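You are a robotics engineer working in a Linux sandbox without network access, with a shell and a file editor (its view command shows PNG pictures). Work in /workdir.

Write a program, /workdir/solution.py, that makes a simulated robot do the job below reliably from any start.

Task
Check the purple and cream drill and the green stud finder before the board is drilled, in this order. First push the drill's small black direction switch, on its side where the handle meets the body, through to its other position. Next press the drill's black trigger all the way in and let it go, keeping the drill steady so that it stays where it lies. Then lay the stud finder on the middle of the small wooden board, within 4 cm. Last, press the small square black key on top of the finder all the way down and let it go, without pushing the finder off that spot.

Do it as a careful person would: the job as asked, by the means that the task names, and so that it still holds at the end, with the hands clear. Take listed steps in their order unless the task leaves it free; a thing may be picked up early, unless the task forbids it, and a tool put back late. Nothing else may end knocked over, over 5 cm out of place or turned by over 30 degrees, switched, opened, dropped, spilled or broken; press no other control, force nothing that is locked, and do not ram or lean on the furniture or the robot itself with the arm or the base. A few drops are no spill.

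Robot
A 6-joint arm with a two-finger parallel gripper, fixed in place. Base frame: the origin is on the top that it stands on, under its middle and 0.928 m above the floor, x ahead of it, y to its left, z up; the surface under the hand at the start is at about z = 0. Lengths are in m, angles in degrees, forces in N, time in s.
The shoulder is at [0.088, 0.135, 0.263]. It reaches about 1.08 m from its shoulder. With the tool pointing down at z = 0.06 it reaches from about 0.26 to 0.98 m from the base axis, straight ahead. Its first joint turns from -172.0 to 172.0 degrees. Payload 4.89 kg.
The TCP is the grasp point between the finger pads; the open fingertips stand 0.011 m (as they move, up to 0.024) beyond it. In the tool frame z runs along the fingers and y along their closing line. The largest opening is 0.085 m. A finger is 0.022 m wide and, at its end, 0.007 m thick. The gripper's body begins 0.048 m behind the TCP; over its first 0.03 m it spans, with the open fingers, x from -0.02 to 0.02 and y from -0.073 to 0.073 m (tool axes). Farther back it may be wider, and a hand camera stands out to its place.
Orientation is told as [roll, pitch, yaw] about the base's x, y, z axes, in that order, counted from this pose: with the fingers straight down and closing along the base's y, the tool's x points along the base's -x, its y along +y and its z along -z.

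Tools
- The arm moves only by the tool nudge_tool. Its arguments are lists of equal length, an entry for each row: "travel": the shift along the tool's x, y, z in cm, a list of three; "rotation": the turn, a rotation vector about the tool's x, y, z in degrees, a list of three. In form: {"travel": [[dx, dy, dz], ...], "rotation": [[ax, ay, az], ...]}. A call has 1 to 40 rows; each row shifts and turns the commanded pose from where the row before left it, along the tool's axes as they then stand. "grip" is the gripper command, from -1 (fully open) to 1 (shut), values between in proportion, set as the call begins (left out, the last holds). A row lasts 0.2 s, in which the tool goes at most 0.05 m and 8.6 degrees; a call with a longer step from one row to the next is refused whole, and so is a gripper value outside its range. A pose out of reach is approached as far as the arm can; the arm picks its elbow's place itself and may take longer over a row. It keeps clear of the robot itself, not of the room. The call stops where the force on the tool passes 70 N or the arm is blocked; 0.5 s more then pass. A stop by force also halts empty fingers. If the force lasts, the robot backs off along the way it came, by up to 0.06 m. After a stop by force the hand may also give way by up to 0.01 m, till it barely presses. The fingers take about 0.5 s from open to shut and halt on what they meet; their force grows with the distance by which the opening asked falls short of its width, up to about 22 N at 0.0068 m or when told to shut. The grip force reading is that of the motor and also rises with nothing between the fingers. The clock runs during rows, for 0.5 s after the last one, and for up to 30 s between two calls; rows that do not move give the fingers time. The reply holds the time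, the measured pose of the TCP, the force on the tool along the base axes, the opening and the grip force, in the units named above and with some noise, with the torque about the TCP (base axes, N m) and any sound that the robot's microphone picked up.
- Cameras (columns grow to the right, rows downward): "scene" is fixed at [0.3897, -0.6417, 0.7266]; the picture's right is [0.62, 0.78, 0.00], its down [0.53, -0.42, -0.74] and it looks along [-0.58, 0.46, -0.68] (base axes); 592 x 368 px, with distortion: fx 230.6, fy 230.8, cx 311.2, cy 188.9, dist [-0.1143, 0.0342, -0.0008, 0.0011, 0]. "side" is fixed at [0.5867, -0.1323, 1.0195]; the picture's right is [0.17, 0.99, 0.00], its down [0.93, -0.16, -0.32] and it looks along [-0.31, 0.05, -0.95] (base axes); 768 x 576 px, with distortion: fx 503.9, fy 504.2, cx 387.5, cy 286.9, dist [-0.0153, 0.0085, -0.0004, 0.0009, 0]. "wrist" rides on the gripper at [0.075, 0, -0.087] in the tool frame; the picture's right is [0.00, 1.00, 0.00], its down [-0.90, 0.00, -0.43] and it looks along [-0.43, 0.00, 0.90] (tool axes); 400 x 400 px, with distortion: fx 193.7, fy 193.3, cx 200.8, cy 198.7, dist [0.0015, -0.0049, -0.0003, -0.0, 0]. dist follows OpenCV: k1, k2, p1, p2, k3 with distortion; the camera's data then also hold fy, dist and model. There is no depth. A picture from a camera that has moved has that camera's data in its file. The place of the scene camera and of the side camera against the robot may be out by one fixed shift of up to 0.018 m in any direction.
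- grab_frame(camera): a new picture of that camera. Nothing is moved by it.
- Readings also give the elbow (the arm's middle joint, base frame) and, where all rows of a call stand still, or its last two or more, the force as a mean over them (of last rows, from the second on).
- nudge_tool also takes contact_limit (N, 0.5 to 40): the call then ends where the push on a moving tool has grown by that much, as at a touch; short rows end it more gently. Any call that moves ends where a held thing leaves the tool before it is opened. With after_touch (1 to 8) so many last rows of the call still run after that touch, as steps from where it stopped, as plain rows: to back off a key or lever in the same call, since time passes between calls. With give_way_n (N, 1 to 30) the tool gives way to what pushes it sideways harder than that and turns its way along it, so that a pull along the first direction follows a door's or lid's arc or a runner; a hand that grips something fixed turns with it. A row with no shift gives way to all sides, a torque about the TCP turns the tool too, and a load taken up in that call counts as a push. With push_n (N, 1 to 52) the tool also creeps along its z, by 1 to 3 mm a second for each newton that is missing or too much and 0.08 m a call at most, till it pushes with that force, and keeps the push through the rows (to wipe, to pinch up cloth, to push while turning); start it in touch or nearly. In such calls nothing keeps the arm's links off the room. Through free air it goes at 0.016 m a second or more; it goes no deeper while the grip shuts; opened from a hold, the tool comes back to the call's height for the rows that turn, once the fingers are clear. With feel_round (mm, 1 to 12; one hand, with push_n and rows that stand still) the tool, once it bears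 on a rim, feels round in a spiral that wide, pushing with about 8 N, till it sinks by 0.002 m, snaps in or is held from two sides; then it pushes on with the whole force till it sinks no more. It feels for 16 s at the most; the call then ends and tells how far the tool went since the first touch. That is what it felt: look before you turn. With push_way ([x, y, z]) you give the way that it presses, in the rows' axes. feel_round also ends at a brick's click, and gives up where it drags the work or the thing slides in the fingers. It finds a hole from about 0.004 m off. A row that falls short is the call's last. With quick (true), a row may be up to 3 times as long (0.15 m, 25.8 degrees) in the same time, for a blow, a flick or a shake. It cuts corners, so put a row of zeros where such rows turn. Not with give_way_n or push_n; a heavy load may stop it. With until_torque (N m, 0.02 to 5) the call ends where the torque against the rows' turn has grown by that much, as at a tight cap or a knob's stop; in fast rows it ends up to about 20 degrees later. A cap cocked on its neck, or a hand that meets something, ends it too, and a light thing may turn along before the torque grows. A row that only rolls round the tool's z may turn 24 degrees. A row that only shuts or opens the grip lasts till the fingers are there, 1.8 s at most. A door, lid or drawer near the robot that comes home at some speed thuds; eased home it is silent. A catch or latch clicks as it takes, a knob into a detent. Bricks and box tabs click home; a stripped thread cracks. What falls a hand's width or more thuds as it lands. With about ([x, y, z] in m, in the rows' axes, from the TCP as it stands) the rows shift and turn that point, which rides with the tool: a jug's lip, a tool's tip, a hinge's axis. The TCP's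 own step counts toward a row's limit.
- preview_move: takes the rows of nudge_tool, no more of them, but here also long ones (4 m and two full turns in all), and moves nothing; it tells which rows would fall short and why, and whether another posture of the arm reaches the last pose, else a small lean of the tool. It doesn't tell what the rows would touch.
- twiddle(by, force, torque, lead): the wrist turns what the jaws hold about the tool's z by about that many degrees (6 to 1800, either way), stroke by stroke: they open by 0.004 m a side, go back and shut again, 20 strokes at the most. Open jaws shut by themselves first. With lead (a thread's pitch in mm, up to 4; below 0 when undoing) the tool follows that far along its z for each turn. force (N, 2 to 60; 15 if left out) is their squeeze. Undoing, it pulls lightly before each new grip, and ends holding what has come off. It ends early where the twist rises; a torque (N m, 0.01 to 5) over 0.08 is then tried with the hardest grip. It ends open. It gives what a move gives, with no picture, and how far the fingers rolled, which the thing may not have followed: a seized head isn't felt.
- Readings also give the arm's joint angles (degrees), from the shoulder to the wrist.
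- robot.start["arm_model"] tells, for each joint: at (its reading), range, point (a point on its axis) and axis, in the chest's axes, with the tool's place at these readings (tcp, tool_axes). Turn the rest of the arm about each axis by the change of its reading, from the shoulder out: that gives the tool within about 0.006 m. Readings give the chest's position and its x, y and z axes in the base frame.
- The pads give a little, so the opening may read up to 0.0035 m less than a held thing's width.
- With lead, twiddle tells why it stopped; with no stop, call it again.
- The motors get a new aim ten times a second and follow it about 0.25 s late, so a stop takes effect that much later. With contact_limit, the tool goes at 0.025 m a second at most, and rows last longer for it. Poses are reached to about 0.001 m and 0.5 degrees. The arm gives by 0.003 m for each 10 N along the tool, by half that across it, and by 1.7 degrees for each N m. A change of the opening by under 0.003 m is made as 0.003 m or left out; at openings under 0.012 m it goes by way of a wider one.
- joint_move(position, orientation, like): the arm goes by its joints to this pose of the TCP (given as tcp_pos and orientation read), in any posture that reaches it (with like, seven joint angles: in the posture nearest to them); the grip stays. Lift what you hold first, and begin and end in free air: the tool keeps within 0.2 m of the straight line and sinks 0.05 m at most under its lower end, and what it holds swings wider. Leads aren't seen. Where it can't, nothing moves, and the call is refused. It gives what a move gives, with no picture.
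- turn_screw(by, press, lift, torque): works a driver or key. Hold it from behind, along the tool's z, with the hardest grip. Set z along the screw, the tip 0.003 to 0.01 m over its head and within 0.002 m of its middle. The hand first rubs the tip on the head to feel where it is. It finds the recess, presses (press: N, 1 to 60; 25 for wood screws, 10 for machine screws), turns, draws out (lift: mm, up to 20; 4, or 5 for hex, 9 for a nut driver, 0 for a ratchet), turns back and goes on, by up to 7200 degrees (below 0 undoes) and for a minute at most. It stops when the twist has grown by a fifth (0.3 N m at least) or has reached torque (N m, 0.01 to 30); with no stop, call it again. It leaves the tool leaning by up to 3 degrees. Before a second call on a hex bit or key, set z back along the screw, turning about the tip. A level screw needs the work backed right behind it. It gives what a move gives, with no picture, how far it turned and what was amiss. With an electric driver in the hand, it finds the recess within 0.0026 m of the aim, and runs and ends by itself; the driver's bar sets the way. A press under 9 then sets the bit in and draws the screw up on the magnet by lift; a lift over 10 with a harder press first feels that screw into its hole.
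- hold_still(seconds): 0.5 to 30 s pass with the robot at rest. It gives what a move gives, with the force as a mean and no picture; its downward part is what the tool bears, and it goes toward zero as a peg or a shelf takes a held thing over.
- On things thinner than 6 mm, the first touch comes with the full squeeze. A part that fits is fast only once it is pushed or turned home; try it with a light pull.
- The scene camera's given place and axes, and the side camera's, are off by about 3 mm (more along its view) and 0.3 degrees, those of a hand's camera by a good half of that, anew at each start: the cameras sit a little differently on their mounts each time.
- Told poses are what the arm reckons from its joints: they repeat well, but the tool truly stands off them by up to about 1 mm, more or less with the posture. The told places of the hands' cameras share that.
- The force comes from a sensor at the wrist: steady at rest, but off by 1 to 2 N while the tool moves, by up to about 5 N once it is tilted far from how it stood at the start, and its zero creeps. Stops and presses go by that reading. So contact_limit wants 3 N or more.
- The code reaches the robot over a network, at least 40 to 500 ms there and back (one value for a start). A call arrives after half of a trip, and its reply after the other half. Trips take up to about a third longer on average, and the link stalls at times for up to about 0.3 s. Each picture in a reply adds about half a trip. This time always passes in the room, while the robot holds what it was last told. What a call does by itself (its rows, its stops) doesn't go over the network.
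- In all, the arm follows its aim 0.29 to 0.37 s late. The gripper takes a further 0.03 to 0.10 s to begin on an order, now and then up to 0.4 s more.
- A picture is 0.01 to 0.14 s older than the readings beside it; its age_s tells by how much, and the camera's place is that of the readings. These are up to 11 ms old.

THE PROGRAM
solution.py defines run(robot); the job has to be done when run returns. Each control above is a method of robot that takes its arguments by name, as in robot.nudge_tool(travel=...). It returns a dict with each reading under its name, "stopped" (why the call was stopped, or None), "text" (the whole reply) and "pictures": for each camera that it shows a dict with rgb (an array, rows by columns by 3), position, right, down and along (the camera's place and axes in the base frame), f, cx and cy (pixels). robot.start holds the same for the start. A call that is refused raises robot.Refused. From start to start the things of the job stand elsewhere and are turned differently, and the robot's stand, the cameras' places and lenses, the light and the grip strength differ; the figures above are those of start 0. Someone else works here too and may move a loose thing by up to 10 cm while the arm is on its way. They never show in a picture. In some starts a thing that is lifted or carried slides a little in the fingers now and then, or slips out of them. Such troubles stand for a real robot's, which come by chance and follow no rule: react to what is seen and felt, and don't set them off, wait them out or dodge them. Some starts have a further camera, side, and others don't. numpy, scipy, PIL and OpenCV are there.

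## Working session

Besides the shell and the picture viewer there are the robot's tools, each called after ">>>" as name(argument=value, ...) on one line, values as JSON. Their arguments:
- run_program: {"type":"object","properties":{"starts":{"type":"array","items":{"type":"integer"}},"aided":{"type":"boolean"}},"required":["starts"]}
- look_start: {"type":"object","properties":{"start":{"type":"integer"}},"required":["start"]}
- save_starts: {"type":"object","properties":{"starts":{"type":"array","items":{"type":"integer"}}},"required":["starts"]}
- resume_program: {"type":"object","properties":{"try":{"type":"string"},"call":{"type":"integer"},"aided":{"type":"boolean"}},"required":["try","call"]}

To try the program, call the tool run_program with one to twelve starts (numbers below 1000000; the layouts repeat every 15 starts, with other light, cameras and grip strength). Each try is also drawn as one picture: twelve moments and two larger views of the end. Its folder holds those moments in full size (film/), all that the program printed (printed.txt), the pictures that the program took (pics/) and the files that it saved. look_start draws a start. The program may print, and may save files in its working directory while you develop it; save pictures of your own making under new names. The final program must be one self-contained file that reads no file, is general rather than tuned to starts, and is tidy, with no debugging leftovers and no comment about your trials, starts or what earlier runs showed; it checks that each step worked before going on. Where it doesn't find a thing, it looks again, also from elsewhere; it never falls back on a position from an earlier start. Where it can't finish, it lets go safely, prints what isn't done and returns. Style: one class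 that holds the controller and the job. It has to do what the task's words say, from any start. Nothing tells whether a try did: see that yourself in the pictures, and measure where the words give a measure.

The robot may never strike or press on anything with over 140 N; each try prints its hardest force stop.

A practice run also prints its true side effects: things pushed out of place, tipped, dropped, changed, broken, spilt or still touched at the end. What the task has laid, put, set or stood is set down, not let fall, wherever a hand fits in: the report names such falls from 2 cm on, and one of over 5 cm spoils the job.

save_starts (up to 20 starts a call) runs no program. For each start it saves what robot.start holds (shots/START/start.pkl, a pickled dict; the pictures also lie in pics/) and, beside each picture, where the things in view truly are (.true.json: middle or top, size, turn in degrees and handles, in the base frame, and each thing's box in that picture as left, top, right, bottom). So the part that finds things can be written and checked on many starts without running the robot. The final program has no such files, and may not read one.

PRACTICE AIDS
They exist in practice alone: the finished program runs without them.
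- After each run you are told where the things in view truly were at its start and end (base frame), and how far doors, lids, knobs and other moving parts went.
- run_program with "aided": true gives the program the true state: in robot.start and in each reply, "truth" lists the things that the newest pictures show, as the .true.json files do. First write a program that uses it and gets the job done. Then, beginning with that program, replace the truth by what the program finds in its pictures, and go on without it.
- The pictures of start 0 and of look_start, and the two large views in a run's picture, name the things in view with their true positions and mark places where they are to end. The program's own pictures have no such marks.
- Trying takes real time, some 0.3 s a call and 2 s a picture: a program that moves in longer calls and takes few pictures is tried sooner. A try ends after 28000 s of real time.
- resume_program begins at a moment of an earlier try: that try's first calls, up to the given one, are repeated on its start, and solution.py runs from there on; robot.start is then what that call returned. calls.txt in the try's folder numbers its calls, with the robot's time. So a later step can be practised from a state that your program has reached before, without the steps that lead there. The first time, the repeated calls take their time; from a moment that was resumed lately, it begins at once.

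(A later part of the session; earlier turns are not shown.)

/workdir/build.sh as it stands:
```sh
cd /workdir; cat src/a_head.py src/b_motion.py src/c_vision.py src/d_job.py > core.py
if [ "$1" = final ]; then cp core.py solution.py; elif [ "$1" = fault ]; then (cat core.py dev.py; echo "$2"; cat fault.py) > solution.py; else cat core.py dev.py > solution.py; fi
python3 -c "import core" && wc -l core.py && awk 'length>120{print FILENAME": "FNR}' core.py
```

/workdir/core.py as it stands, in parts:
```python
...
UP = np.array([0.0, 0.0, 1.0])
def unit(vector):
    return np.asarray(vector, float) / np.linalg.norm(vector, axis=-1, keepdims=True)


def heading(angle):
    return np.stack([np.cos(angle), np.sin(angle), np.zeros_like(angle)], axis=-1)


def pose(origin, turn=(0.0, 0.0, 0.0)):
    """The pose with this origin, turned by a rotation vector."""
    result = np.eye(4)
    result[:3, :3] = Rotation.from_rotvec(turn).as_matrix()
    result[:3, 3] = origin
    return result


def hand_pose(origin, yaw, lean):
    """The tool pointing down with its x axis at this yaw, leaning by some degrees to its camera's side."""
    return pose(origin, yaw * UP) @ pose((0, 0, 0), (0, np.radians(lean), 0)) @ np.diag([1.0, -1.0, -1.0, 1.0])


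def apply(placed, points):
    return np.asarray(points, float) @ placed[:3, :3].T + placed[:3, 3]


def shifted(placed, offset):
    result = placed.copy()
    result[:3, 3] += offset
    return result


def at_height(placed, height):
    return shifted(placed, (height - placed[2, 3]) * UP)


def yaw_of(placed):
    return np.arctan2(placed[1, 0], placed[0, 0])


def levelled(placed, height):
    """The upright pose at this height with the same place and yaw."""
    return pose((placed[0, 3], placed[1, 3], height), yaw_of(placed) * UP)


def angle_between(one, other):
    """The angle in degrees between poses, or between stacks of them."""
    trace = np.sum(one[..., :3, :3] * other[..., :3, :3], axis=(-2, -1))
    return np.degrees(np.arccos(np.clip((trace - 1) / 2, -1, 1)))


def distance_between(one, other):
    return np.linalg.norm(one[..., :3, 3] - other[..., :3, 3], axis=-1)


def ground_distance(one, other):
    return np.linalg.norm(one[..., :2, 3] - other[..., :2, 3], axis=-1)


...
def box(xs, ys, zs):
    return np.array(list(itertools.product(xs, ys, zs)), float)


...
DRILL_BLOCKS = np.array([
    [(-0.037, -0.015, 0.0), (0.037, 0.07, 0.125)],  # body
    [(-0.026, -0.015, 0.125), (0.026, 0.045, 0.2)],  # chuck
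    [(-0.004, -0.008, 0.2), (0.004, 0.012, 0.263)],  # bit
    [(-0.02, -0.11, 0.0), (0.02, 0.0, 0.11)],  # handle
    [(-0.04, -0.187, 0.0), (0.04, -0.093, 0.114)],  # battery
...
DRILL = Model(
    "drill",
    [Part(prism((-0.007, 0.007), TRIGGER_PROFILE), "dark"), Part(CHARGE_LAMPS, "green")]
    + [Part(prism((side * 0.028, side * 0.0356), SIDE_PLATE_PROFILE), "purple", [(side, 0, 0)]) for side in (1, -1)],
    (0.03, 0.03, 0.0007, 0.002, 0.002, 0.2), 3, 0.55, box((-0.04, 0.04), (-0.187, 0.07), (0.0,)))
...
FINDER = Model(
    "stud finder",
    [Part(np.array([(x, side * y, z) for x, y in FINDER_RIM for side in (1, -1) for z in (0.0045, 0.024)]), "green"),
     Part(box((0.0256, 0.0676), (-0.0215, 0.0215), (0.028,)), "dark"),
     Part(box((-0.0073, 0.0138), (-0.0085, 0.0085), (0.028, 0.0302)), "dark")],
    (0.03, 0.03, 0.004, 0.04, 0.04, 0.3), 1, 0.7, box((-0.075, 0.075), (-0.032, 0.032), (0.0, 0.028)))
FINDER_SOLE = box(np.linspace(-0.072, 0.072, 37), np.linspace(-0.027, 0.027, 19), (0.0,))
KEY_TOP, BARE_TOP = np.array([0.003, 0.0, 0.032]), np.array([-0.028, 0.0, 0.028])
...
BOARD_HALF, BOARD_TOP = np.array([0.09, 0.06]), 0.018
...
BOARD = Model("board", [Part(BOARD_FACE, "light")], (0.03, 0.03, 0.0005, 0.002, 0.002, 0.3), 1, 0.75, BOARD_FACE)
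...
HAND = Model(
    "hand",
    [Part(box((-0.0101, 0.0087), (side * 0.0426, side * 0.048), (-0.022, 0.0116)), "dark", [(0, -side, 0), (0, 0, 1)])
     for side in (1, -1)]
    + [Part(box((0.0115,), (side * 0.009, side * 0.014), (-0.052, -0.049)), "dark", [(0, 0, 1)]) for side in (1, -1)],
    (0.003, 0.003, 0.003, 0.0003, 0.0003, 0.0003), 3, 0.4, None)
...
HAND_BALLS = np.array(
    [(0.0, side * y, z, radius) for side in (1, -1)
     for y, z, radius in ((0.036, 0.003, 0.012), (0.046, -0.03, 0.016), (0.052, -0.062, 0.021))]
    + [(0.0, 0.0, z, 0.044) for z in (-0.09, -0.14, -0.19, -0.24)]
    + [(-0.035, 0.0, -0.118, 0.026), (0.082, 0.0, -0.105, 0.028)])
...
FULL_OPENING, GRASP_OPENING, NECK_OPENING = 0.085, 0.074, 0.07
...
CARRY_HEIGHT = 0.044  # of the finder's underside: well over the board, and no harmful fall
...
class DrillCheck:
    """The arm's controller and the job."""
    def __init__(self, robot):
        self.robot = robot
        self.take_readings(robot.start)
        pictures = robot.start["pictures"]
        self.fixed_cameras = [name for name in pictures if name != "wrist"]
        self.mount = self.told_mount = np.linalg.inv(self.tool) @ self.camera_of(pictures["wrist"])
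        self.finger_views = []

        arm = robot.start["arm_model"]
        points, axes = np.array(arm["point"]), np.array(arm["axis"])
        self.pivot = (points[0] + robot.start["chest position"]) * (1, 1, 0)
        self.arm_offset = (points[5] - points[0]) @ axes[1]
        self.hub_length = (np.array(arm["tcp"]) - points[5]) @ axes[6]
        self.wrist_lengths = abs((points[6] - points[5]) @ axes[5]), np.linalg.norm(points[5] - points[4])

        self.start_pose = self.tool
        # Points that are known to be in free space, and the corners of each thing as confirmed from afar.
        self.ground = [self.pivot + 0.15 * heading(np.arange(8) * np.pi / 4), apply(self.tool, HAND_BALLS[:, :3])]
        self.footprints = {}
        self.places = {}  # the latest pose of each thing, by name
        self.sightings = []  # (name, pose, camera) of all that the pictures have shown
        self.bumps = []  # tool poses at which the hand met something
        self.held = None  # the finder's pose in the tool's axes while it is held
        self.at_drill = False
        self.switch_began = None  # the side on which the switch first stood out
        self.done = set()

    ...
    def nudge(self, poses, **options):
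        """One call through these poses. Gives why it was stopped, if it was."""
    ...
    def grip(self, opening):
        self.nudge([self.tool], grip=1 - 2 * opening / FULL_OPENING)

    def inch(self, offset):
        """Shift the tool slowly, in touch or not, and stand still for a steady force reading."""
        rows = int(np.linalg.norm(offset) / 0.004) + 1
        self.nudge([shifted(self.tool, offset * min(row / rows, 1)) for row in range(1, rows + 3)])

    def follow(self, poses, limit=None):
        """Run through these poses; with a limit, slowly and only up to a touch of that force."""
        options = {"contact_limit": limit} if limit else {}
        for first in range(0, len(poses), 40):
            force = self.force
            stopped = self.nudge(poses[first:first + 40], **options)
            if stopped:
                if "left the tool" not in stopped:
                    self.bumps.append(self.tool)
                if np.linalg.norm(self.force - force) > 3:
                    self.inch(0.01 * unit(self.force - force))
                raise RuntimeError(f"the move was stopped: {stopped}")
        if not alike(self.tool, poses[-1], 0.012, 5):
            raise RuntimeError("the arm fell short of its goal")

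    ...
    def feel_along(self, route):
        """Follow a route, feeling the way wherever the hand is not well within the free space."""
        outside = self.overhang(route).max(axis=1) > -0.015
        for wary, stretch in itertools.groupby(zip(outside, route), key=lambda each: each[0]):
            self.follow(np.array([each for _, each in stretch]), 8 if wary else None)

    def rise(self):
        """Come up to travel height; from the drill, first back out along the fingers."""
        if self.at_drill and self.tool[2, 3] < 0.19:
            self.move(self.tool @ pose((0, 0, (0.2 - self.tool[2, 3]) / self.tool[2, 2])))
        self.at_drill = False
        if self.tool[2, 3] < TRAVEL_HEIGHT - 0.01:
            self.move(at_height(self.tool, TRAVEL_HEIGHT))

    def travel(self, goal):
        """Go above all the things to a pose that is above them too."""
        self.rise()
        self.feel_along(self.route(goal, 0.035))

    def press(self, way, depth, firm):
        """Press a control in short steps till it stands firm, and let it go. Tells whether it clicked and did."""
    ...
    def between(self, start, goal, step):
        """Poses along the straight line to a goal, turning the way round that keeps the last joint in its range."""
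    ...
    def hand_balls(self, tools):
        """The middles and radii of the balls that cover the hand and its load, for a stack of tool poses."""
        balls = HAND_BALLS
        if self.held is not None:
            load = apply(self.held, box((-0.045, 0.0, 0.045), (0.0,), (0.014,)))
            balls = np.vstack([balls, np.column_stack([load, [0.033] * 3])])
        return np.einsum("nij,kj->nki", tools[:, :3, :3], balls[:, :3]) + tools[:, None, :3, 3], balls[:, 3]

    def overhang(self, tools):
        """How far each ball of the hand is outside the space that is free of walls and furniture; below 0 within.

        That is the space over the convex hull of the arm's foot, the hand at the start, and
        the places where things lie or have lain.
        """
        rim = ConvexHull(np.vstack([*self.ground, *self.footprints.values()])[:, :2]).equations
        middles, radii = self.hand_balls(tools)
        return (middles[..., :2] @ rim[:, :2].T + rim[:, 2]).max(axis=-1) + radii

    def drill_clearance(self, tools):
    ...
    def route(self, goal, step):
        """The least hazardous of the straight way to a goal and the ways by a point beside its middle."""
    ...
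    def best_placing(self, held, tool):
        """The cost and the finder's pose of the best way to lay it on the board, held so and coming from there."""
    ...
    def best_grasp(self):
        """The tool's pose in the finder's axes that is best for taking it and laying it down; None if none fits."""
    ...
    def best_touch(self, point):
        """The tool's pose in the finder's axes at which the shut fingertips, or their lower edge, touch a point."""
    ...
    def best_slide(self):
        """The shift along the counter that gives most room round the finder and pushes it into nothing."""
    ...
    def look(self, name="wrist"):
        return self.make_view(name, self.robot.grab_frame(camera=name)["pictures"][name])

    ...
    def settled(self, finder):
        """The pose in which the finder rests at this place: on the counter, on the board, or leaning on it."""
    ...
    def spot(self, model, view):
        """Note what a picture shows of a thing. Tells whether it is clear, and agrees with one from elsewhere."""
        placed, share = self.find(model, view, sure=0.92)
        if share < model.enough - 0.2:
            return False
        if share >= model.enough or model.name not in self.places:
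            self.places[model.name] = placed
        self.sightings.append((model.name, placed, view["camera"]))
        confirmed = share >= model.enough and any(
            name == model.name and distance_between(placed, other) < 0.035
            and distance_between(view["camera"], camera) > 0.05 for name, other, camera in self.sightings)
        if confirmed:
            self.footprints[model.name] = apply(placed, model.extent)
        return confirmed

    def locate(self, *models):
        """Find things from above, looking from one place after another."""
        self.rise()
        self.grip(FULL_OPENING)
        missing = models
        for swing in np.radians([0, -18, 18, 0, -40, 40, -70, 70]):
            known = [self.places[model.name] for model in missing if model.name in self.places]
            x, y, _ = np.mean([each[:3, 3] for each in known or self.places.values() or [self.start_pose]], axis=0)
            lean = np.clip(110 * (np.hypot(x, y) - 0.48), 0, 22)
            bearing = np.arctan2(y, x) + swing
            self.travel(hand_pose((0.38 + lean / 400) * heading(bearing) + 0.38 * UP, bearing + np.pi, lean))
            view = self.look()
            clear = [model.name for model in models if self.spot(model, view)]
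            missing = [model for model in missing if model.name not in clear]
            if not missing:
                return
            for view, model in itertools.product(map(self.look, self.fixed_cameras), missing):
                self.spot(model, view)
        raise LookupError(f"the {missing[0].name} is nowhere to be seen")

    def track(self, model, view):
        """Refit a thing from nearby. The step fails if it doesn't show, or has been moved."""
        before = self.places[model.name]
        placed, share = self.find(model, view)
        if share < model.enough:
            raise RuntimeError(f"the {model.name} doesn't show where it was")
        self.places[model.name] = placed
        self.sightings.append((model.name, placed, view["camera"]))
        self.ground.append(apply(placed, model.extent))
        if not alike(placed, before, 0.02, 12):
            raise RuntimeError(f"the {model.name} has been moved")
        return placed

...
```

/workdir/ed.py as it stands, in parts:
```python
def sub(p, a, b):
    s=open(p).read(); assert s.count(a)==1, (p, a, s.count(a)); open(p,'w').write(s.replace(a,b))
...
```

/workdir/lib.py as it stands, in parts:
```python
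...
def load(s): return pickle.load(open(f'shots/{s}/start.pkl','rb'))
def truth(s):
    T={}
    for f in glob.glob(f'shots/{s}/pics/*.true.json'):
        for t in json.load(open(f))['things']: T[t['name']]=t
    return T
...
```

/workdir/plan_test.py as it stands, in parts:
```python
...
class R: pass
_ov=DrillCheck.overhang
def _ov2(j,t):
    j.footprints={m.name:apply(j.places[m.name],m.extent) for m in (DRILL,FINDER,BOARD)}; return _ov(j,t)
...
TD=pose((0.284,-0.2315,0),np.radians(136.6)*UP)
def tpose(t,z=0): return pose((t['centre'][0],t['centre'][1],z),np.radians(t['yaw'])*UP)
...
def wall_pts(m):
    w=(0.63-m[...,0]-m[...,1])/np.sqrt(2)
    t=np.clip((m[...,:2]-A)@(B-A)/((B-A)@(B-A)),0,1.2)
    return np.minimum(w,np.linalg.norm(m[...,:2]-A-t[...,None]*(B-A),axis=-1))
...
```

View /workdir/runs/017_start34/film.png

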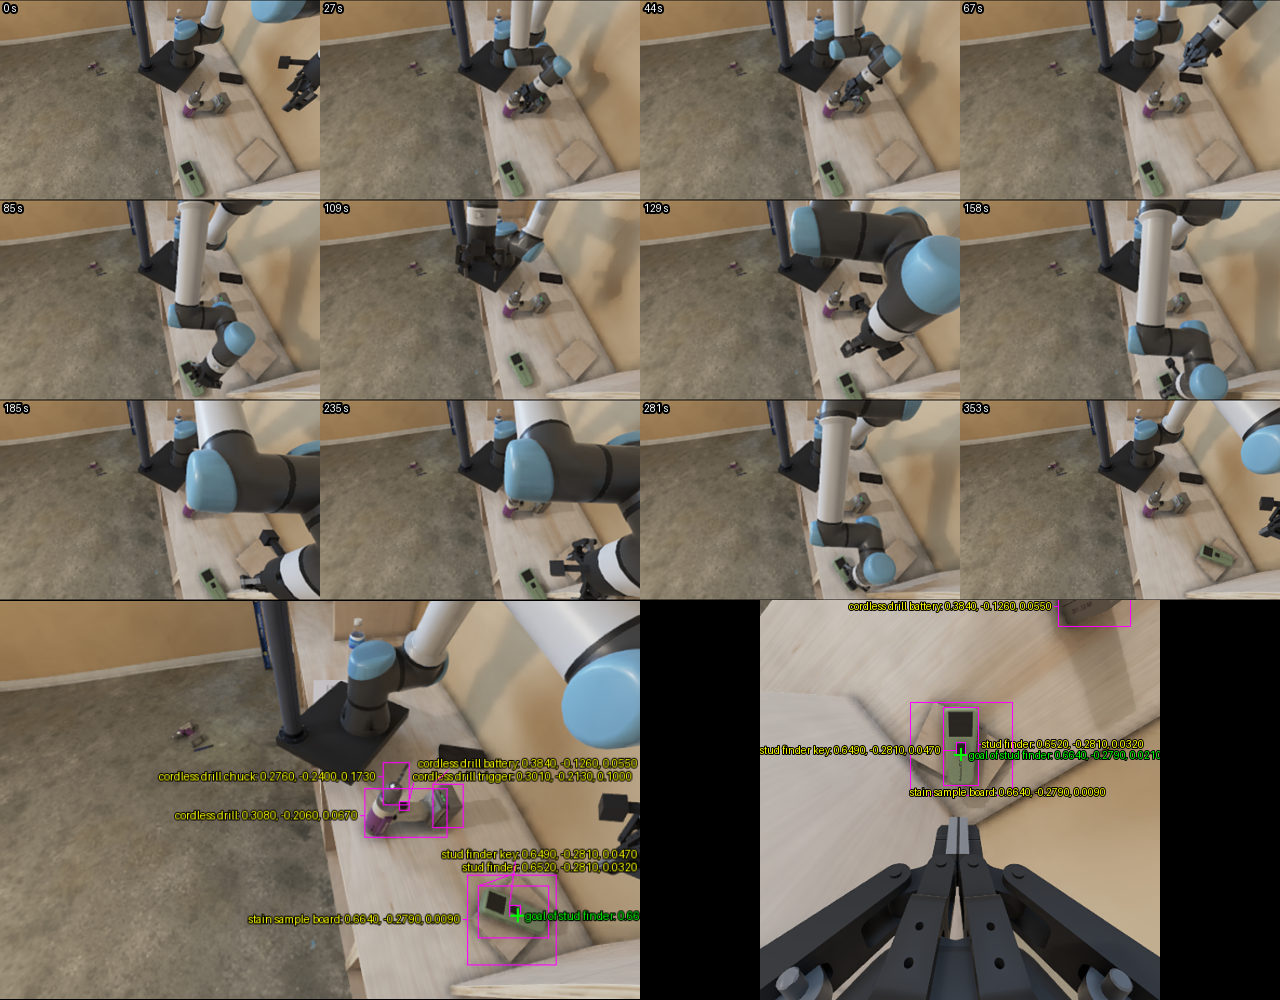

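```bash
cd /workdir; cat plan_test2.py; echo ------; cat plan_test.py; echo ------; cat dev.py; echo -----; cat ed.py; cat lg.py; cat offline.py
```

```text
from plan_test import *
import cv2
def setup(s,F):
    r=R(); r.start=lib.load(s); t=lib.truth(s); j=DrillCheck(r)
    j.places={'drill':TD,'stud finder':F,'board':tpose(t['stain sample board'])}
    j.places['stud finder']=j.settled(F)
    j.ground.append(apply(tpose(t['stud finder']),FINDER.extent))
    return j
def home(j):
    x,y=j.places['stud finder'][:2,3]; lean=np.clip(110*(np.hypot(x,y)-0.48),0,22); be=np.arctan2(y,x)
    j.tool=hand_pose((0.38+lean/400)*heading(be)+0.38*UP,be+np.pi,lean)
SHUT=np.array([(0,0,0.012,0.012),(0,0.012,-0.02,0.018),(0,-0.012,-0.02,0.018),(0,0.03,-0.055,0.021),(0,-0.03,-0.055,0.021)]+HAND_BALLS[6:].tolist())
def shutgaps(j,tools):
    tools=np.asarray(tools); m=np.einsum("nij,kj->nki",tools[:,:3,:3],SHUT[:,:3])+tools[:,None,:3,3]
    return (wall_pts(m)-SHUT[:,3]).min(), (j.beside_drill(m)-SHUT[:,3]).min()
def trial(s,F):
    j=setup(s,F); out=''; bad=False
    for k in range(4):
        home(j); F=j.places['stud finder']; g=j.best_grasp()
        if g is not None:
            w=wall(j,[F@g])
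            if w>0: return (out+' grasp ok',bad) if out else (None,False)
            out+=' wall%d'%(1000*w)
        else: out+=' none'
        t=j.best_touch(BARE_TOP); j.tool=F@t; sl=j.best_slide(); gw,gd=shutgaps(j,[j.tool,shifted(j.tool,sl/2),shifted(j.tool,sl)]); arm=j.drill_clearance(np.array([j.tool,shifted(j.tool,sl)])).min()
        j.ground.append(apply(F,FINDER.extent)); N=j.settled(shifted(F,sl)); j.places['stud finder']=N
        P=apply(N,FINDER_SOLE)
        out+=' [slide %.0f@%.0f hand w%d d%d a%d; then w%d d%d b%d e%d]'%(1000*np.linalg.norm(sl),np.degrees(np.arctan2(sl[1],sl[0])),*(1000*np.array([gw,gd,arm,wall_pts(P).min(),j.beside_drill(P).min(),j.beside_board(P).min(),(N[0,3]+N[1,3]+0.16)/1.414])))
        bad|= gw<0 or gd<0.003 or wall_pts(P).min()<0.003
    return out+' FAIL',True
rng=np.random.default_rng(int(sys.argv[2])); n=0; c=0
print(trial(13,pose((0.362,-0.298,0),np.radians(48)*UP)))
while n<int(sys.argv[1]):
    s=rng.integers(15); t=lib.truth(s); F0=tpose(t['stud finder']); b=tpose(t['stain sample board'])
    F=shifted(F0,rng.uniform(0.06,0.1)*heading(rng.uniform(0,7)))@pose((0,0,0),rng.uniform(-.2,.2)*UP)
    if rng.random()<0.35: F=shifted(F0,rng.uniform(0.3,0.8)*(b-F0)[:3,3]+0.03*heading(rng.uniform(0,7)))@pose((0,0,0),rng.uniform(-1,1)*UP)
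    P=apply(F,box(np.linspace(-.075,.075,9),np.linspace(-.032,.032,5),(0.01,)))
    l=apply(np.linalg.inv(TD),P)[:,None]; dd=np.linalg.norm(l-np.clip(l,DRILL_BLOCKS[:,0],DRILL_BLOCKS[:,1]),axis=-1).min()
    if wall_pts(P).min()<0.005 or dd<0.005 or (P[:,0]+P[:,1]).min()<-0.18: continue
    n+=1; o,bad=trial(s,F)
    if o:
        c+=1
        print('BAD' if bad else '   ','%2d F(%.3f %.3f %4d)'%(s,*F[:2,3],np.degrees(yaw_of(F))),o,flush=True)
print(c,'of',n)
------
from core import *
import lib,time,sys
class R: pass
_ov=DrillCheck.overhang
def _ov2(j,t):
    j.footprints={m.name:apply(j.places[m.name],m.extent) for m in (DRILL,FINDER,BOARD)}; return _ov(j,t)
DrillCheck.overhang=_ov2
TD=pose((0.284,-0.2315,0),np.radians(136.6)*UP)
def tpose(t,z=0): return pose((t['centre'][0],t['centre'][1],z),np.radians(t['yaw'])*UP)
A,B=np.array([0.60,-0.50]),np.array([0.87,-0.23])
def wall_pts(m):
    w=(0.63-m[...,0]-m[...,1])/np.sqrt(2)
    t=np.clip((m[...,:2]-A)@(B-A)/((B-A)@(B-A)),0,1.2)
    return np.minimum(w,np.linalg.norm(m[...,:2]-A-t[...,None]*(B-A),axis=-1))
def wall(j,tools):
    m,r=j.hand_balls(np.asarray(tools)); return (wall_pts(m)-r).min()
def one(s,F=None,v=True):
    r=R(); r.start=lib.load(s); t=lib.truth(s); j=DrillCheck(r)
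    j.places={'drill':TD,'stud finder':tpose(t['stud finder']) if F is None else F,'board':tpose(t['stain sample board'])}
    F=j.places['stud finder']; b=j.places['board']; t0=time.time()
    x,y=b[:2,3]; lean=np.clip(110*(np.hypot(x,y)-0.48),0,22); be=np.arctan2(y,x)
    j.tool=hand_pose((0.38+lean/400)*heading(be)+0.38*UP,be+np.pi,lean)
    g=j.best_grasp(); G=F@g; r0=j.route(at_height(G,0.34),0.035); w0=wall(j,r0)
    j.tool=G; d1=j.drill_clearance(G[None])[0]; w1=wall(j,[G]); hz=j.hazard(G[None])[0]; j.held=np.linalg.inv(g)
    j.tool=levelled(F,CARRY_HEIGHT)@g; c,P=j.best_placing(j.held,j.tool); r1=j.route(at_height(P,CARRY_HEIGHT)@g,0.015)
    w2=wall(j,r1); d2=j.drill_clearance(r1).min(); d3=j.drill_clearance((P@g)[None])[0]; w3=wall(j,[P@g]); j.held=None
    j.places['stud finder']=P; j.tool=at_height(P@g,0.22); k=j.best_touch(KEY_TOP); r2=j.route(at_height(P@k,0.22),0.035)
    w4=wall(j,r2); d4=j.drill_clearance((P@k)[None])[0]
    le=lambda T:np.degrees(np.arcsin(-T[2,0]))
    roll=lambda T:np.degrees(j.wrist(T[None])[3][0])
    o='%2d F(%.2f %.2f %4d) grasp lean %3d slide %3d z%2d roll %4d hz %4.1f| place off %2d roll %4d c %4.1f n%2d| key lean %3d roll %4d| wall %4d %4d %4d %4d %4d| drill %4d %4d %4d %4d| %.1fs'%(s,*F[:2,3],np.degrees(yaw_of(F)),round(le(g)),1000*g[0,3],1000*g[2,3],roll(G),hz,1000*np.linalg.norm((P-b)[:2,3]),roll(P@g),c,len(r1),round(le(k)),roll(P@k),*(1000*np.array([w0,w1,w2,w3,w4,d1,d2,d3,d4])),time.time()-t0)
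    if v or min(w0,w1,w2,w3,w4)<0.004 or min(d1,d2,d3,d4)<0.012 or g[2,3]>0.035: print(o,flush=True)
if __name__=='__main__':
    for s in range(15): one(s)
    rng=np.random.default_rng(0); n=0
    while n<int(sys.argv[1]):
        s=rng.integers(15); t=lib.truth(s); F=shifted(tpose(t['stud finder']),rng.uniform(0.04,0.1)*heading(rng.uniform(0,7)))@pose((0,0,0),rng.uniform(-.3,.3)*UP)
        P=apply(F,box(np.linspace(-.075,.075,9),np.linspace(-.032,.032,5),(0.01,)))
        l=apply(np.linalg.inv(TD),P)[:,None]; dd=np.linalg.norm(l-np.clip(l,DRILL_BLOCKS[:,0],DRILL_BLOCKS[:,1]),axis=-1).min()
        bb=(np.abs(apply(np.linalg.inv(tpose(t['stain sample board'])),P)[:,:2])-BOARD_HALF).max(1).min()
        if wall_pts(P).min()<0.01 or dd<0.01 or bb<0.008 or (P[:,0]+P[:,1]).min()<-0.16: continue
        n+=1; one(s,F,False)
------


# ---- development logging
def _wrap(name, show):
    f = getattr(DrillCheck, name)
    def g(self, *a, **k):
        r = f(self, *a, **k)
        show(self, r, *a, **k)
        return r
    setattr(DrillCheck, name, g)
def _p(T): return 'None' if T is None else '(%.4f %.4f %.4f y%.1f t%.1f)' % (*T[:3, 3], np.degrees(yaw_of(T)), np.degrees(np.arccos(min(1, abs(T[2, 2])))))
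LOG = open('log.txt', 'w', buffering=1)
def _l(*a): print(*a, file=LOG)
_tr = DrillCheck.take_readings
def _tr2(self, r):
    _tr(self, r); self._r = r
DrillCheck.take_readings = _tr2
_wrap('nudge', lambda s, r, poses, **k: _l('t%.1f' % s._r['time_s'], 'n%d' % len(poses), k, _p(s.tool), 'e%.1f' % (1000 * distance_between(s.tool, poses[-1])), 'F', s._r['force'], 'w%.4f' % s.opening, 'g', s._r['grip_force'], 'J7', s._r['joint angles'][-1], s._r.get('heard', ''), r or ''))
_wrap('find', lambda s, r, m, v, **k: _l('   find', m.name, _p(r[0]), '%.2f' % r[1], 'cam z %.2f' % v['camera'][2, 3]))
_wrap('best_grasp', lambda s, r: _l('   grasp', _p(r)))
_wrap('best_touch', lambda s, r, p: _l('   touch', _p(r)))
_wrap('best_slide', lambda s, r: _l('   SLIDE OUT', np.round(r, 3)))
_wrap('carry_is_upset', lambda s, r: _l('   upset', r, _p(s.tool @ s.held), 'in hand', _p(s.held)))
_wrap('calibrate_camera', lambda s, r, v: _l('   mount', np.round(s.mount[:3, 3], 4)))
_wrap('switch_side', lambda s, r, v: _l('   side', r))
_wrap('route', lambda s, r, g, st: _l('   route', len(r), 'to', _p(g), 'over %.3f' % s.overhang(r).max(), 'gap %.3f' % (s.drill_clearance(r).min() if 'drill' in s.places else 9)))
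_wd = DrillCheck.withdraw
def _wd2(self):
    import sys
    _l('WITHDRAW', sys.exc_info()[1]); _wd(self)
DrillCheck.withdraw = _wd2
-----
def sub(p, a, b):
    s=open(p).read(); assert s.count(a)==1, (p, a, s.count(a)); open(p,'w').write(s.replace(a,b))
A,B,C,D=['src/'+n for n in ('a_head.py','b_motion.py','c_vision.py','d_job.py')]
import sys,glob,re
for d in sorted(glob.glob('runs/%s_*'%sys.argv[1])):
    try: L=open(d+'/log.txt').read().split('\n')
    except FileNotFoundError: continue
    print('==',d); moved=False
    for i,l in enumerate(L):
        if l.startswith('t'): moved=True
        m=re.match(r'   find (.*) \(.*\) (\d\.\d\d) cam|   find (.*) None',l)
        if (m and moved and (m[2] is None or float(m[2])<0.8)) or 'upset True' in l or (l.startswith('WITH') and 'None' not in l) or ('stopped' in l and "'contact_limit': 4" not in l) or re.search(r'thud|crack',l): print(' ',i,l[:230])
import numpy as np, glob, time, sys, importlib
from lib import load, loadpic
import core
from core import *
class R:
    Refused=KeyError
    def __init__(s): s.start=load(0)
def make():
    return DrillCheck(R())
def view_of(d, f, opening=0.074):
    p=loadpic(f); name=f[:-4].split('_')[-1]
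    if name=='wrist':
        d.tool=d.camera_of(p)@np.linalg.inv(d.told_mount); d.opening=opening
    return d.make_view(name,p)
def P(T):
    if T is None: return 'None'
    r=Rotation.from_matrix(T[:3,:3]).as_euler('xyz',degrees=True)
    return '(%.4f %.4f %.4f roll %.1f pitch %.1f yaw %.1f)'%(*T[:3,3],*r)
```

```bash
cd /workdir; mkdir -p old/src_v2; cp src/* old/src_v2/
cat > /tmp/e1.py <<'EOF'
from ed import *
sub(A,'''        # Points that are known to be in free space, and the corners of each thing as confirmed from afar.
        self.ground = [self.pivot + 0.15 * heading(np.arange(8) * np.pi / 4), apply(self.tool, HAND_BALLS[:, :3])]
        self.footprints = {}
''','''        # Points that are known to be in free space: round the arm's foot, and where each thing was first and last.
        self.foot = self.pivot + 0.15 * heading(np.arange(8) * np.pi / 4)
        self.first_seen = {HAND.name: apply(self.tool, HAND_BALLS[:, :3])}
        self.last_seen = {}
''')
sub(B,'''        That is the space over the convex hull of the arm's foot, the hand at the start, and
        the places where things lie or have lain.
        """
        rim = ConvexHull(np.vstack([*self.ground, *self.footprints.values()])[:, :2]).equations
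        middles, radii = self.hand_balls(tools)
        return (middles[..., :2] @ rim[:, :2].T + rim[:, 2]).max(axis=-1) + radii
''','''        That is the space over the convex hull of the arm's foot and the first places of the hand
        and the things, and over the lanes from the foot to where the things now are.
        """
        spaces = [np.vstack(list(self.first_seen.values())), *self.last_seen.values()]
        rims = [ConvexHull(np.vstack([self.foot, space])[:, :2]).equations for space in spaces]
        middles, radii = self.hand_balls(tools)
        return np.min([(middles[..., :2] @ rim[:, :2].T + rim[:, 2]).max(axis=-1) for rim in rims], axis=0) + radii
''')
sub(B,'''            force = self.force
            stopped = self.nudge(poses[first:first + 40], **options)
            if stopped:
                if "left the tool" not in stopped:
                    self.bumps.append(self.tool)
                if np.linalg.norm(self.force - force) > 3:
                    self.inch(0.01 * unit(self.force - force))
                raise RuntimeError(f"the move was stopped: {stopped}")
''','''            way = np.array([self.tool, *poses[first:first + 40]])
            stopped = self.nudge(way[1:], **options)
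            if stopped and "left the tool" not in stopped:
                self.bumps.append(self.tool)
                nearest = np.argmin(distance_between(way, self.tool) + 0.003 * angle_between(way, self.tool))
                self.nudge(self.between(self.tool, way[max(nearest - 1, 0)], 0.02))
            if stopped:
                raise RuntimeError(f"the move was stopped: {stopped}")
''')
sub(B,'''        """Run through these poses; with a limit, slowly and only up to a touch of that force."""
''','''        """Run through these poses; with a limit, slowly and only up to a touch of that force. Back off a bump."""
''')
sub(B,'''        """Follow a route, feeling the way wherever the hand is not well within the free space."""
        outside = self.overhang(route).max(axis=1) > -0.015
        for wary, stretch in itertools.groupby(zip(outside, route), key=lambda each: each[0]):
''','''        """Follow a route, feeling the way where the hand is not well within the free space, and after any bump."""
        unsure = (self.overhang(route).max(axis=1) > -0.015) | bool(self.bumps)
        for wary, stretch in itertools.groupby(zip(unsure, route), key=lambda each: each[0]):
''')
sub(C,'''            self.footprints[model.name] = apply(placed, model.extent)
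        return confirmed
''','''            self.note_footprint(model, placed)
        return confirmed

    def note_footprint(self, model, placed):
        """Count a thing's place as free space. Its first place is only refined, not followed when it is moved."""
        corners = self.last_seen[model.name] = apply(placed, model.extent)
        if np.linalg.norm((self.first_seen.get(model.name, corners) - corners).mean(axis=0)) < 0.025:
            self.first_seen[model.name] = corners
''')
sub(C,'''        self.ground.append(apply(placed, model.extent))
''','''        self.note_footprint(model, placed)
''')
sub(C,'''        self.rise()
        self.grip(FULL_OPENING)
        missing = models
''','''        missing = models
''')
sub(C,'''bearing + np.pi, lean))
            view = self.look()
''','''bearing + np.pi, lean))
            if self.opening < FULL_OPENING - 0.001:
                self.grip(FULL_OPENING)
            view = self.look()
''')
EOF
PYTHONPATH=/workdir python3 /tmp/e1.py && sh build.sh
cp plan_test.py old/; cp plan_test2.py old/
python3 - <<'EOF'
s=open('/workdir/plan_test.py').read()
s=s.replace("j.footprints={m.name:apply(j.places[m.name],m.extent) for m in (DRILL,FINDER,BOARD)}; return _ov(j,t)","\n    for m in (DRILL,FINDER,BOARD): j.note_footprint(m,j.places[m.name])\n    return _ov(j,t)")
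s=s.replace("def _ov2(j,t):\n    \n","def _ov2(j,t):\n")
s=s.replace("    F=j.places['stud finder']; b=","    j.note_footprint(FINDER,tpose(t['stud finder']))\n    F=j.places['stud finder']; b=")
s=s.replace("g=j.best_grasp(); G=F@g;","g=j.best_grasp()\n    if g is None: print(s,'no grasp'); return\n    G=F@g;")
open('/workdir/plan_test.py','w').write(s)
s=open('/workdir/plan_test2.py').read()
s=s.replace("j.ground.append(apply(tpose(t['stud finder']),FINDER.extent))","j.note_footprint(FINDER,tpose(t['stud finder']))").replace("j.ground.append(apply(F,FINDER.extent)); ","")
open('/workdir/plan_test2.py','w').write(s)
EOF
nproc; time python3 plan_test.py 120
```

```text
993 core.py
2
 0 F(0.59 -0.23   40) grasp lean   0 slide   0 z23 roll  -76 hz 18.0| place off 19 roll   -2 c  9.8 n14| key lean   0 roll  -17| wall  124  124   74   80   85| drill   96   18   22   41| 0.5s
 1 F(0.53 -0.41   63) grasp lean   0 slide  12 z23 roll   64 hz  2.3| place off 10 roll   25 c  3.1 n15| key lean   0 roll   24| wall   49   49   42   42   61| drill  122  133  167  181| 0.5s
 2 F(0.46 -0.52  -29) grasp lean   0 slide   0 z23 roll  -34 hz 17.5| place off  0 roll  -51 c  0.5 n18| key lean   0 roll  -51| wall   85   88   38   56   54| drill  160  130  155  168| 0.5s
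 3 F(0.44 -0.45  -86) grasp lean   0 slide -12 z23 roll   23 hz  0.3| place off  0 roll  -48 c  1.2 n22| key lean   0 roll  -47| wall  104  104   60   60   63| drill   92   83  174  190| 0.5s
 4 F(0.44 -0.53  148) grasp lean   0 slide   0 z23 roll  -33 hz 17.5| place off 10 roll  -46 c  3.3 n23| key lean   0 roll  -47| wall  100  109   50   54   56| drill  162  128  173  183| 0.5s
 5 F(0.50 -0.48  129) grasp lean   0 slide  12 z23 roll   -8 hz  1.8| place off  9 roll -138 c  2.1 n28| key lean   0 roll -138| wall   56   56   36  142  147| drill  143   30   34   45| 0.5s
 6 F(0.49 -0.29  131) grasp lean   0 slide   0 z23 roll    0 hz  2.0| place off 10 roll  -27 c  3.4 n17| key lean   0 roll  -27| wall  164  164   16   16   31| drill   32   52  210  214| 0.4s
 7 F(0.43 -0.53  -46) grasp lean   0 slide   0 z23 roll  -20 hz 16.3| place off  0 roll  -55 c  0.7 n17| key lean   0 roll  -54| wall  102  108   75  133  131| drill  158   75   67   79| 0.5s
 8 F(0.39 -0.44   73) grasp lean   0 slide  12 z23 roll   40 hz  4.0| place off  0 roll   17 c  0.5 n23| key lean   0 roll   17| wall  143  143   67   67   67| drill   66   28   61   79| 0.5s
 9 F(0.34 -0.39   53) grasp lean -12 slide   8 z25 roll   51 hz  6.9| place off 10 roll   43 c  1.5 n18| key lean   0 roll   32| wall  206  213  144  144  144| drill   36   33   40   36| 0.5s
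10 F(0.39 -0.45    8) grasp lean   0 slide -12 z23 roll  -76 hz  4.5| place off 10 roll  -87 c  2.3 n19| key lean   0 roll  -86| wall  170  170  128  128  129| drill   70   42   79   93| 0.5s
11 F(0.42 -0.44  -40) grasp lean   0 slide   0 z23 roll  -23 hz  1.1| place off 10 roll  -24 c 10.3 n14| key lean   0 roll  -23| wall  131  131  120  168  182| drill   83   30   20   39| 0.6s
12 F(0.37 -0.43   43) grasp lean   0 slide  12 z23 roll   67 hz  6.8| place off  0 roll  -33 c  1.4 n25| key lean   0 roll  -32| wall  170  170  108  108  126| drill   56   30   73   91| 0.5s
13 F(0.45 -0.50    8) grasp lean  12 slide  -3 z25 roll  -76 hz 16.3| place off  0 roll -149 c  1.2 n20| key lean  12 roll -148| wall  115  115   73  163  171| drill  122   30   30   49| 0.6s
14 F(0.56 -0.36  144) grasp lean   0 slide  12 z23 roll  -12 hz  6.5| place off 10 roll  -11 c  2.1 n14| key lean   0 roll  -10| wall   75   75   45   45   41| drill  112  110  132  150| 0.5s
 1 F(0.55 -0.49   77) grasp lean   0 slide  12 z23 roll   47 hz 16.9| place off 10 roll   25 c  2.9 n25| key lean   0 roll   24| wall  -14  -14    0   42   61| drill  187   80  167  181| 0.5s
 1 F(0.60 -0.43   50) grasp lean   0 slide   0 z23 roll   79 hz 17.9| place off 10 roll   24 c  4.0 n22| key lean   0 roll   24| wall  -17  -17   -9   42   61| drill  193   89  176  181| 0.5s
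9 no grasp
 1 F(0.57 -0.44   51) grasp lean   0 slide   0 z23 roll   75 hz 17.4| place off 10 roll   24 c  3.9 n23| key lean   0 roll   24| wall   -9   -9    4   42   61| drill  175   80  176  181| 0.5s
real	1m7.306s
user	1m5.147s
sys	0m0.986s
```

```bash
cd /workdir; cat > plan_test3.py <<'EOF'
# moved finder near the panel: simulate the whole approach with bumps
from plan_test import *
SHUT=np.array([(0,0,0.012,0.012),(0,0.012,-0.02,0.018),(0,-0.012,-0.02,0.018),(0,0.03,-0.055,0.021),(0,-0.03,-0.055,0.021)]+HAND_BALLS[6:].tolist())
def gaps(j,tools,shut=False):
    tools=np.asarray(tools)
    if shut:
        m=np.einsum("nij,kj->nki",tools[:,:3,:3],SHUT[:,:3])+tools[:,None,:3,3]; r=SHUT[:,3]
    else: m,r=j.hand_balls(tools)
    return (wall_pts(m)-r).min(axis=1)
def home(j):
    x,y=(j.places['stud finder'][:2,3]+j.places['board'][:2,3])/2; lean=np.clip(110*(np.hypot(x,y)-0.48),0,22); be=np.arctan2(y,x)
    j.tool=hand_pose((0.38+lean/400)*heading(be)+0.38*UP,be+np.pi,lean)
UNG=[]
def go(j,r,shut=False):
    g=gaps(j,r,shut); guarded=(j.overhang(r).max(axis=1)>-0.015)|bool(j.bumps)
    hit=np.flatnonzero(g<0)
    n=hit[0]+1 if len(hit) else len(r)
    if (~guarded[:n]).any(): UNG.append(g[:n][~guarded[:n]].min())
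    if len(hit):
        j.bumps.append(r[hit[0]]); return 'b' if guarded[hit[0]] else 'B!'
    j.tool=r[-1]; return ''
def trial(s,F):
    r=R(); r.start=lib.load(s); t=lib.truth(s); j=DrillCheck(r)
    j.places={'drill':TD,'stud finder':F,'board':tpose(t['stain sample board'])}
    j.note_footprint(FINDER,tpose(t['stud finder'])); out=''
    for k in range(10):
        j.held=None; home(j); F=j.places['stud finder']; g=j.best_grasp()
        if g is None or any(ground_distance(b,F)<0.1 for b in j.bumps):
            t=j.best_touch(BARE_TOP); h=go(j,j.route(at_height(F@t,0.34),0.035),True)
            if h: out+=' touch:'+h; continue
            j.tool=F@t; sl=j.best_slide(); rr=j.between(j.tool,shifted(j.tool,sl),0.01)
            N=j.settled(shifted(F,sl)); out+=' slide%.0f@%.0f(w%d,%d)'%(1000*np.linalg.norm(sl),np.degrees(np.arctan2(sl[1],sl[0])),1000*gaps(j,rr,True).min(),1000*wall_pts(apply(N,FINDER_SOLE)).min())
            F=j.places['stud finder']=N; home(j); g=j.best_grasp()
            if g is None: out+=' none'; continue
        h=go(j,j.route(at_height(F@g,0.34),0.035))
        if h: out+=' grasp:'+h; continue
        j.held=np.linalg.inv(g); j.tool=levelled(F,CARRY_HEIGHT)@g
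        c,P=j.best_placing(j.held,j.tool); h=go(j,j.route(at_height(P,CARRY_HEIGHT)@g,0.015))
        if h: out+=' carry:'+h; j.places['stud finder']=j.settled(j.bumps[-1]@j.held); continue
        return out,k
    return out+' FAIL',10
rng=np.random.default_rng(int(sys.argv[2])); n=0; ks=[]; tot=0
while n<int(sys.argv[1]):
    s=rng.integers(15); t=lib.truth(s); F0=tpose(t['stud finder']); b=tpose(t['stain sample board'])
    F=shifted(F0,rng.uniform(0.06,0.1)*heading(rng.uniform(0,7)))@pose((0,0,0),rng.uniform(-.15,.15)*UP)
    P=apply(F,box(np.linspace(-.075,.075,9),np.linspace(-.032,.032,5),(0.01,)))
    l=apply(np.linalg.inv(TD),P)[:,None]; dd=np.linalg.norm(l-np.clip(l,DRILL_BLOCKS[:,0],DRILL_BLOCKS[:,1]),axis=-1).min()
    bb=(np.abs(apply(np.linalg.inv(b),P)[:,:2])-BOARD_HALF).max(1).min()
    if wall_pts(P).min()<0.01 or dd<0.005 or bb<0.005 or (P[:,0]+P[:,1]).min()<-0.18: continue
    tot+=1
    if wall_pts(P).min()>0.06: continue
    n+=1; o,k=trial(s,F); ks.append(k)
    if o: print('%2d F(%.3f %.3f %4d) gap %d'%(s,*F[:2,3],np.degrees(yaw_of(F)),1000*wall_pts(P).min()),o,flush=True)
print(np.bincount(ks),'of',tot,'least unguarded gap',np.sort(UNG)[:6].round(3))
EOF
time python3 plan_test3.py 80 1
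```

```text
 4 F(0.536 -0.548  147) gap 44  carry:b slide60@120(w32,42)
 1 F(0.530 -0.492   64) gap 34  grasp:b slide60@120(w58,89)
[78  2] of 322 least unguarded gap [0.027 0.027 0.028 0.03  0.031 0.032]
real	0m32.008s
user	0m31.338s
sys	0m0.577s
```

```bash
cd /workdir; sh build.sh fault "KINDS=['none']; AT=(0.07,0.125); CRAMP=True"
```

```text
993 core.py
```

>>> run_program(starts=[34])

```text
start 34: the program ran to its end; ended at 178 s after 109 calls; force stops 0; side effects: none; picture: runs/018_start34/film.png
truly, at the start (base frame, m): cordless drill trigger middle [0.301, -0.213, 0.1], slid to -0.0 (shut 0.0, open 0.008); stud finder middle [0.443, -0.529, 0.014], turned 148.0 degrees; stain sample board middle [0.664, -0.279, 0.009], turned 70.0 degrees; stud finder key middle [0.44, -0.527, 0.029], slid to -0.0 (shut 0.0, open 0.003); cordless drill chuck middle [0.276, -0.24, 0.173], turned to -0.0 degrees (shut 0.0, open 360.0); cordless drill battery middle [0.384, -0.126, 0.055], turned 137.0 degrees; cordless drill middle [0.308, -0.205, 0.067], turned 137.0 degrees
truly, at the end (base frame, m): cordless drill trigger middle [0.301, -0.213, 0.1], slid to -0.0 (shut 0.0, open 0.008); stud finder middle [0.652, -0.279, 0.032], turned -169.0 degrees; stain sample board middle [0.664, -0.279, 0.009], turned 70.0 degrees; stud finder key middle [0.649, -0.28, 0.047], slid to -0.0 (shut 0.0, open 0.003); cordless drill chuck middle [0.276, -0.24, 0.173], turned to -21085.0 degrees (shut 0.0, open 360.0); cordless drill battery middle [0.384, -0.126, 0.055], turned 137.0 degrees; cordless drill middle [0.308, -0.206, 0.067], turned 137.0 degrees
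truly, parts that move: cordless drill trigger slides from 0 (shut) to 8 (open) mm: -0 at the start, -0 to 8 on the way, -0 at the end; stud finder key slides from 0 (shut) to 3 (open) mm: -0 at the start, -0 to 3 on the way, -0 at the end; cordless drill chuck turns from 0 (shut) to 360 (open) degrees: -0 at the start, -21085 to -0 on the way, -21085 at the end; cordless drill direction switch slides from -4 (shut) to 4 (open) mm: 4 at the start, -4 to 4 on the way, -4 at the end; phone side key slides from 0 (shut) to 1 (open) mm: -0 at the start, -0 to -0 on the way, -0 at the end
FAULT none 0.097
All four steps are done.
```

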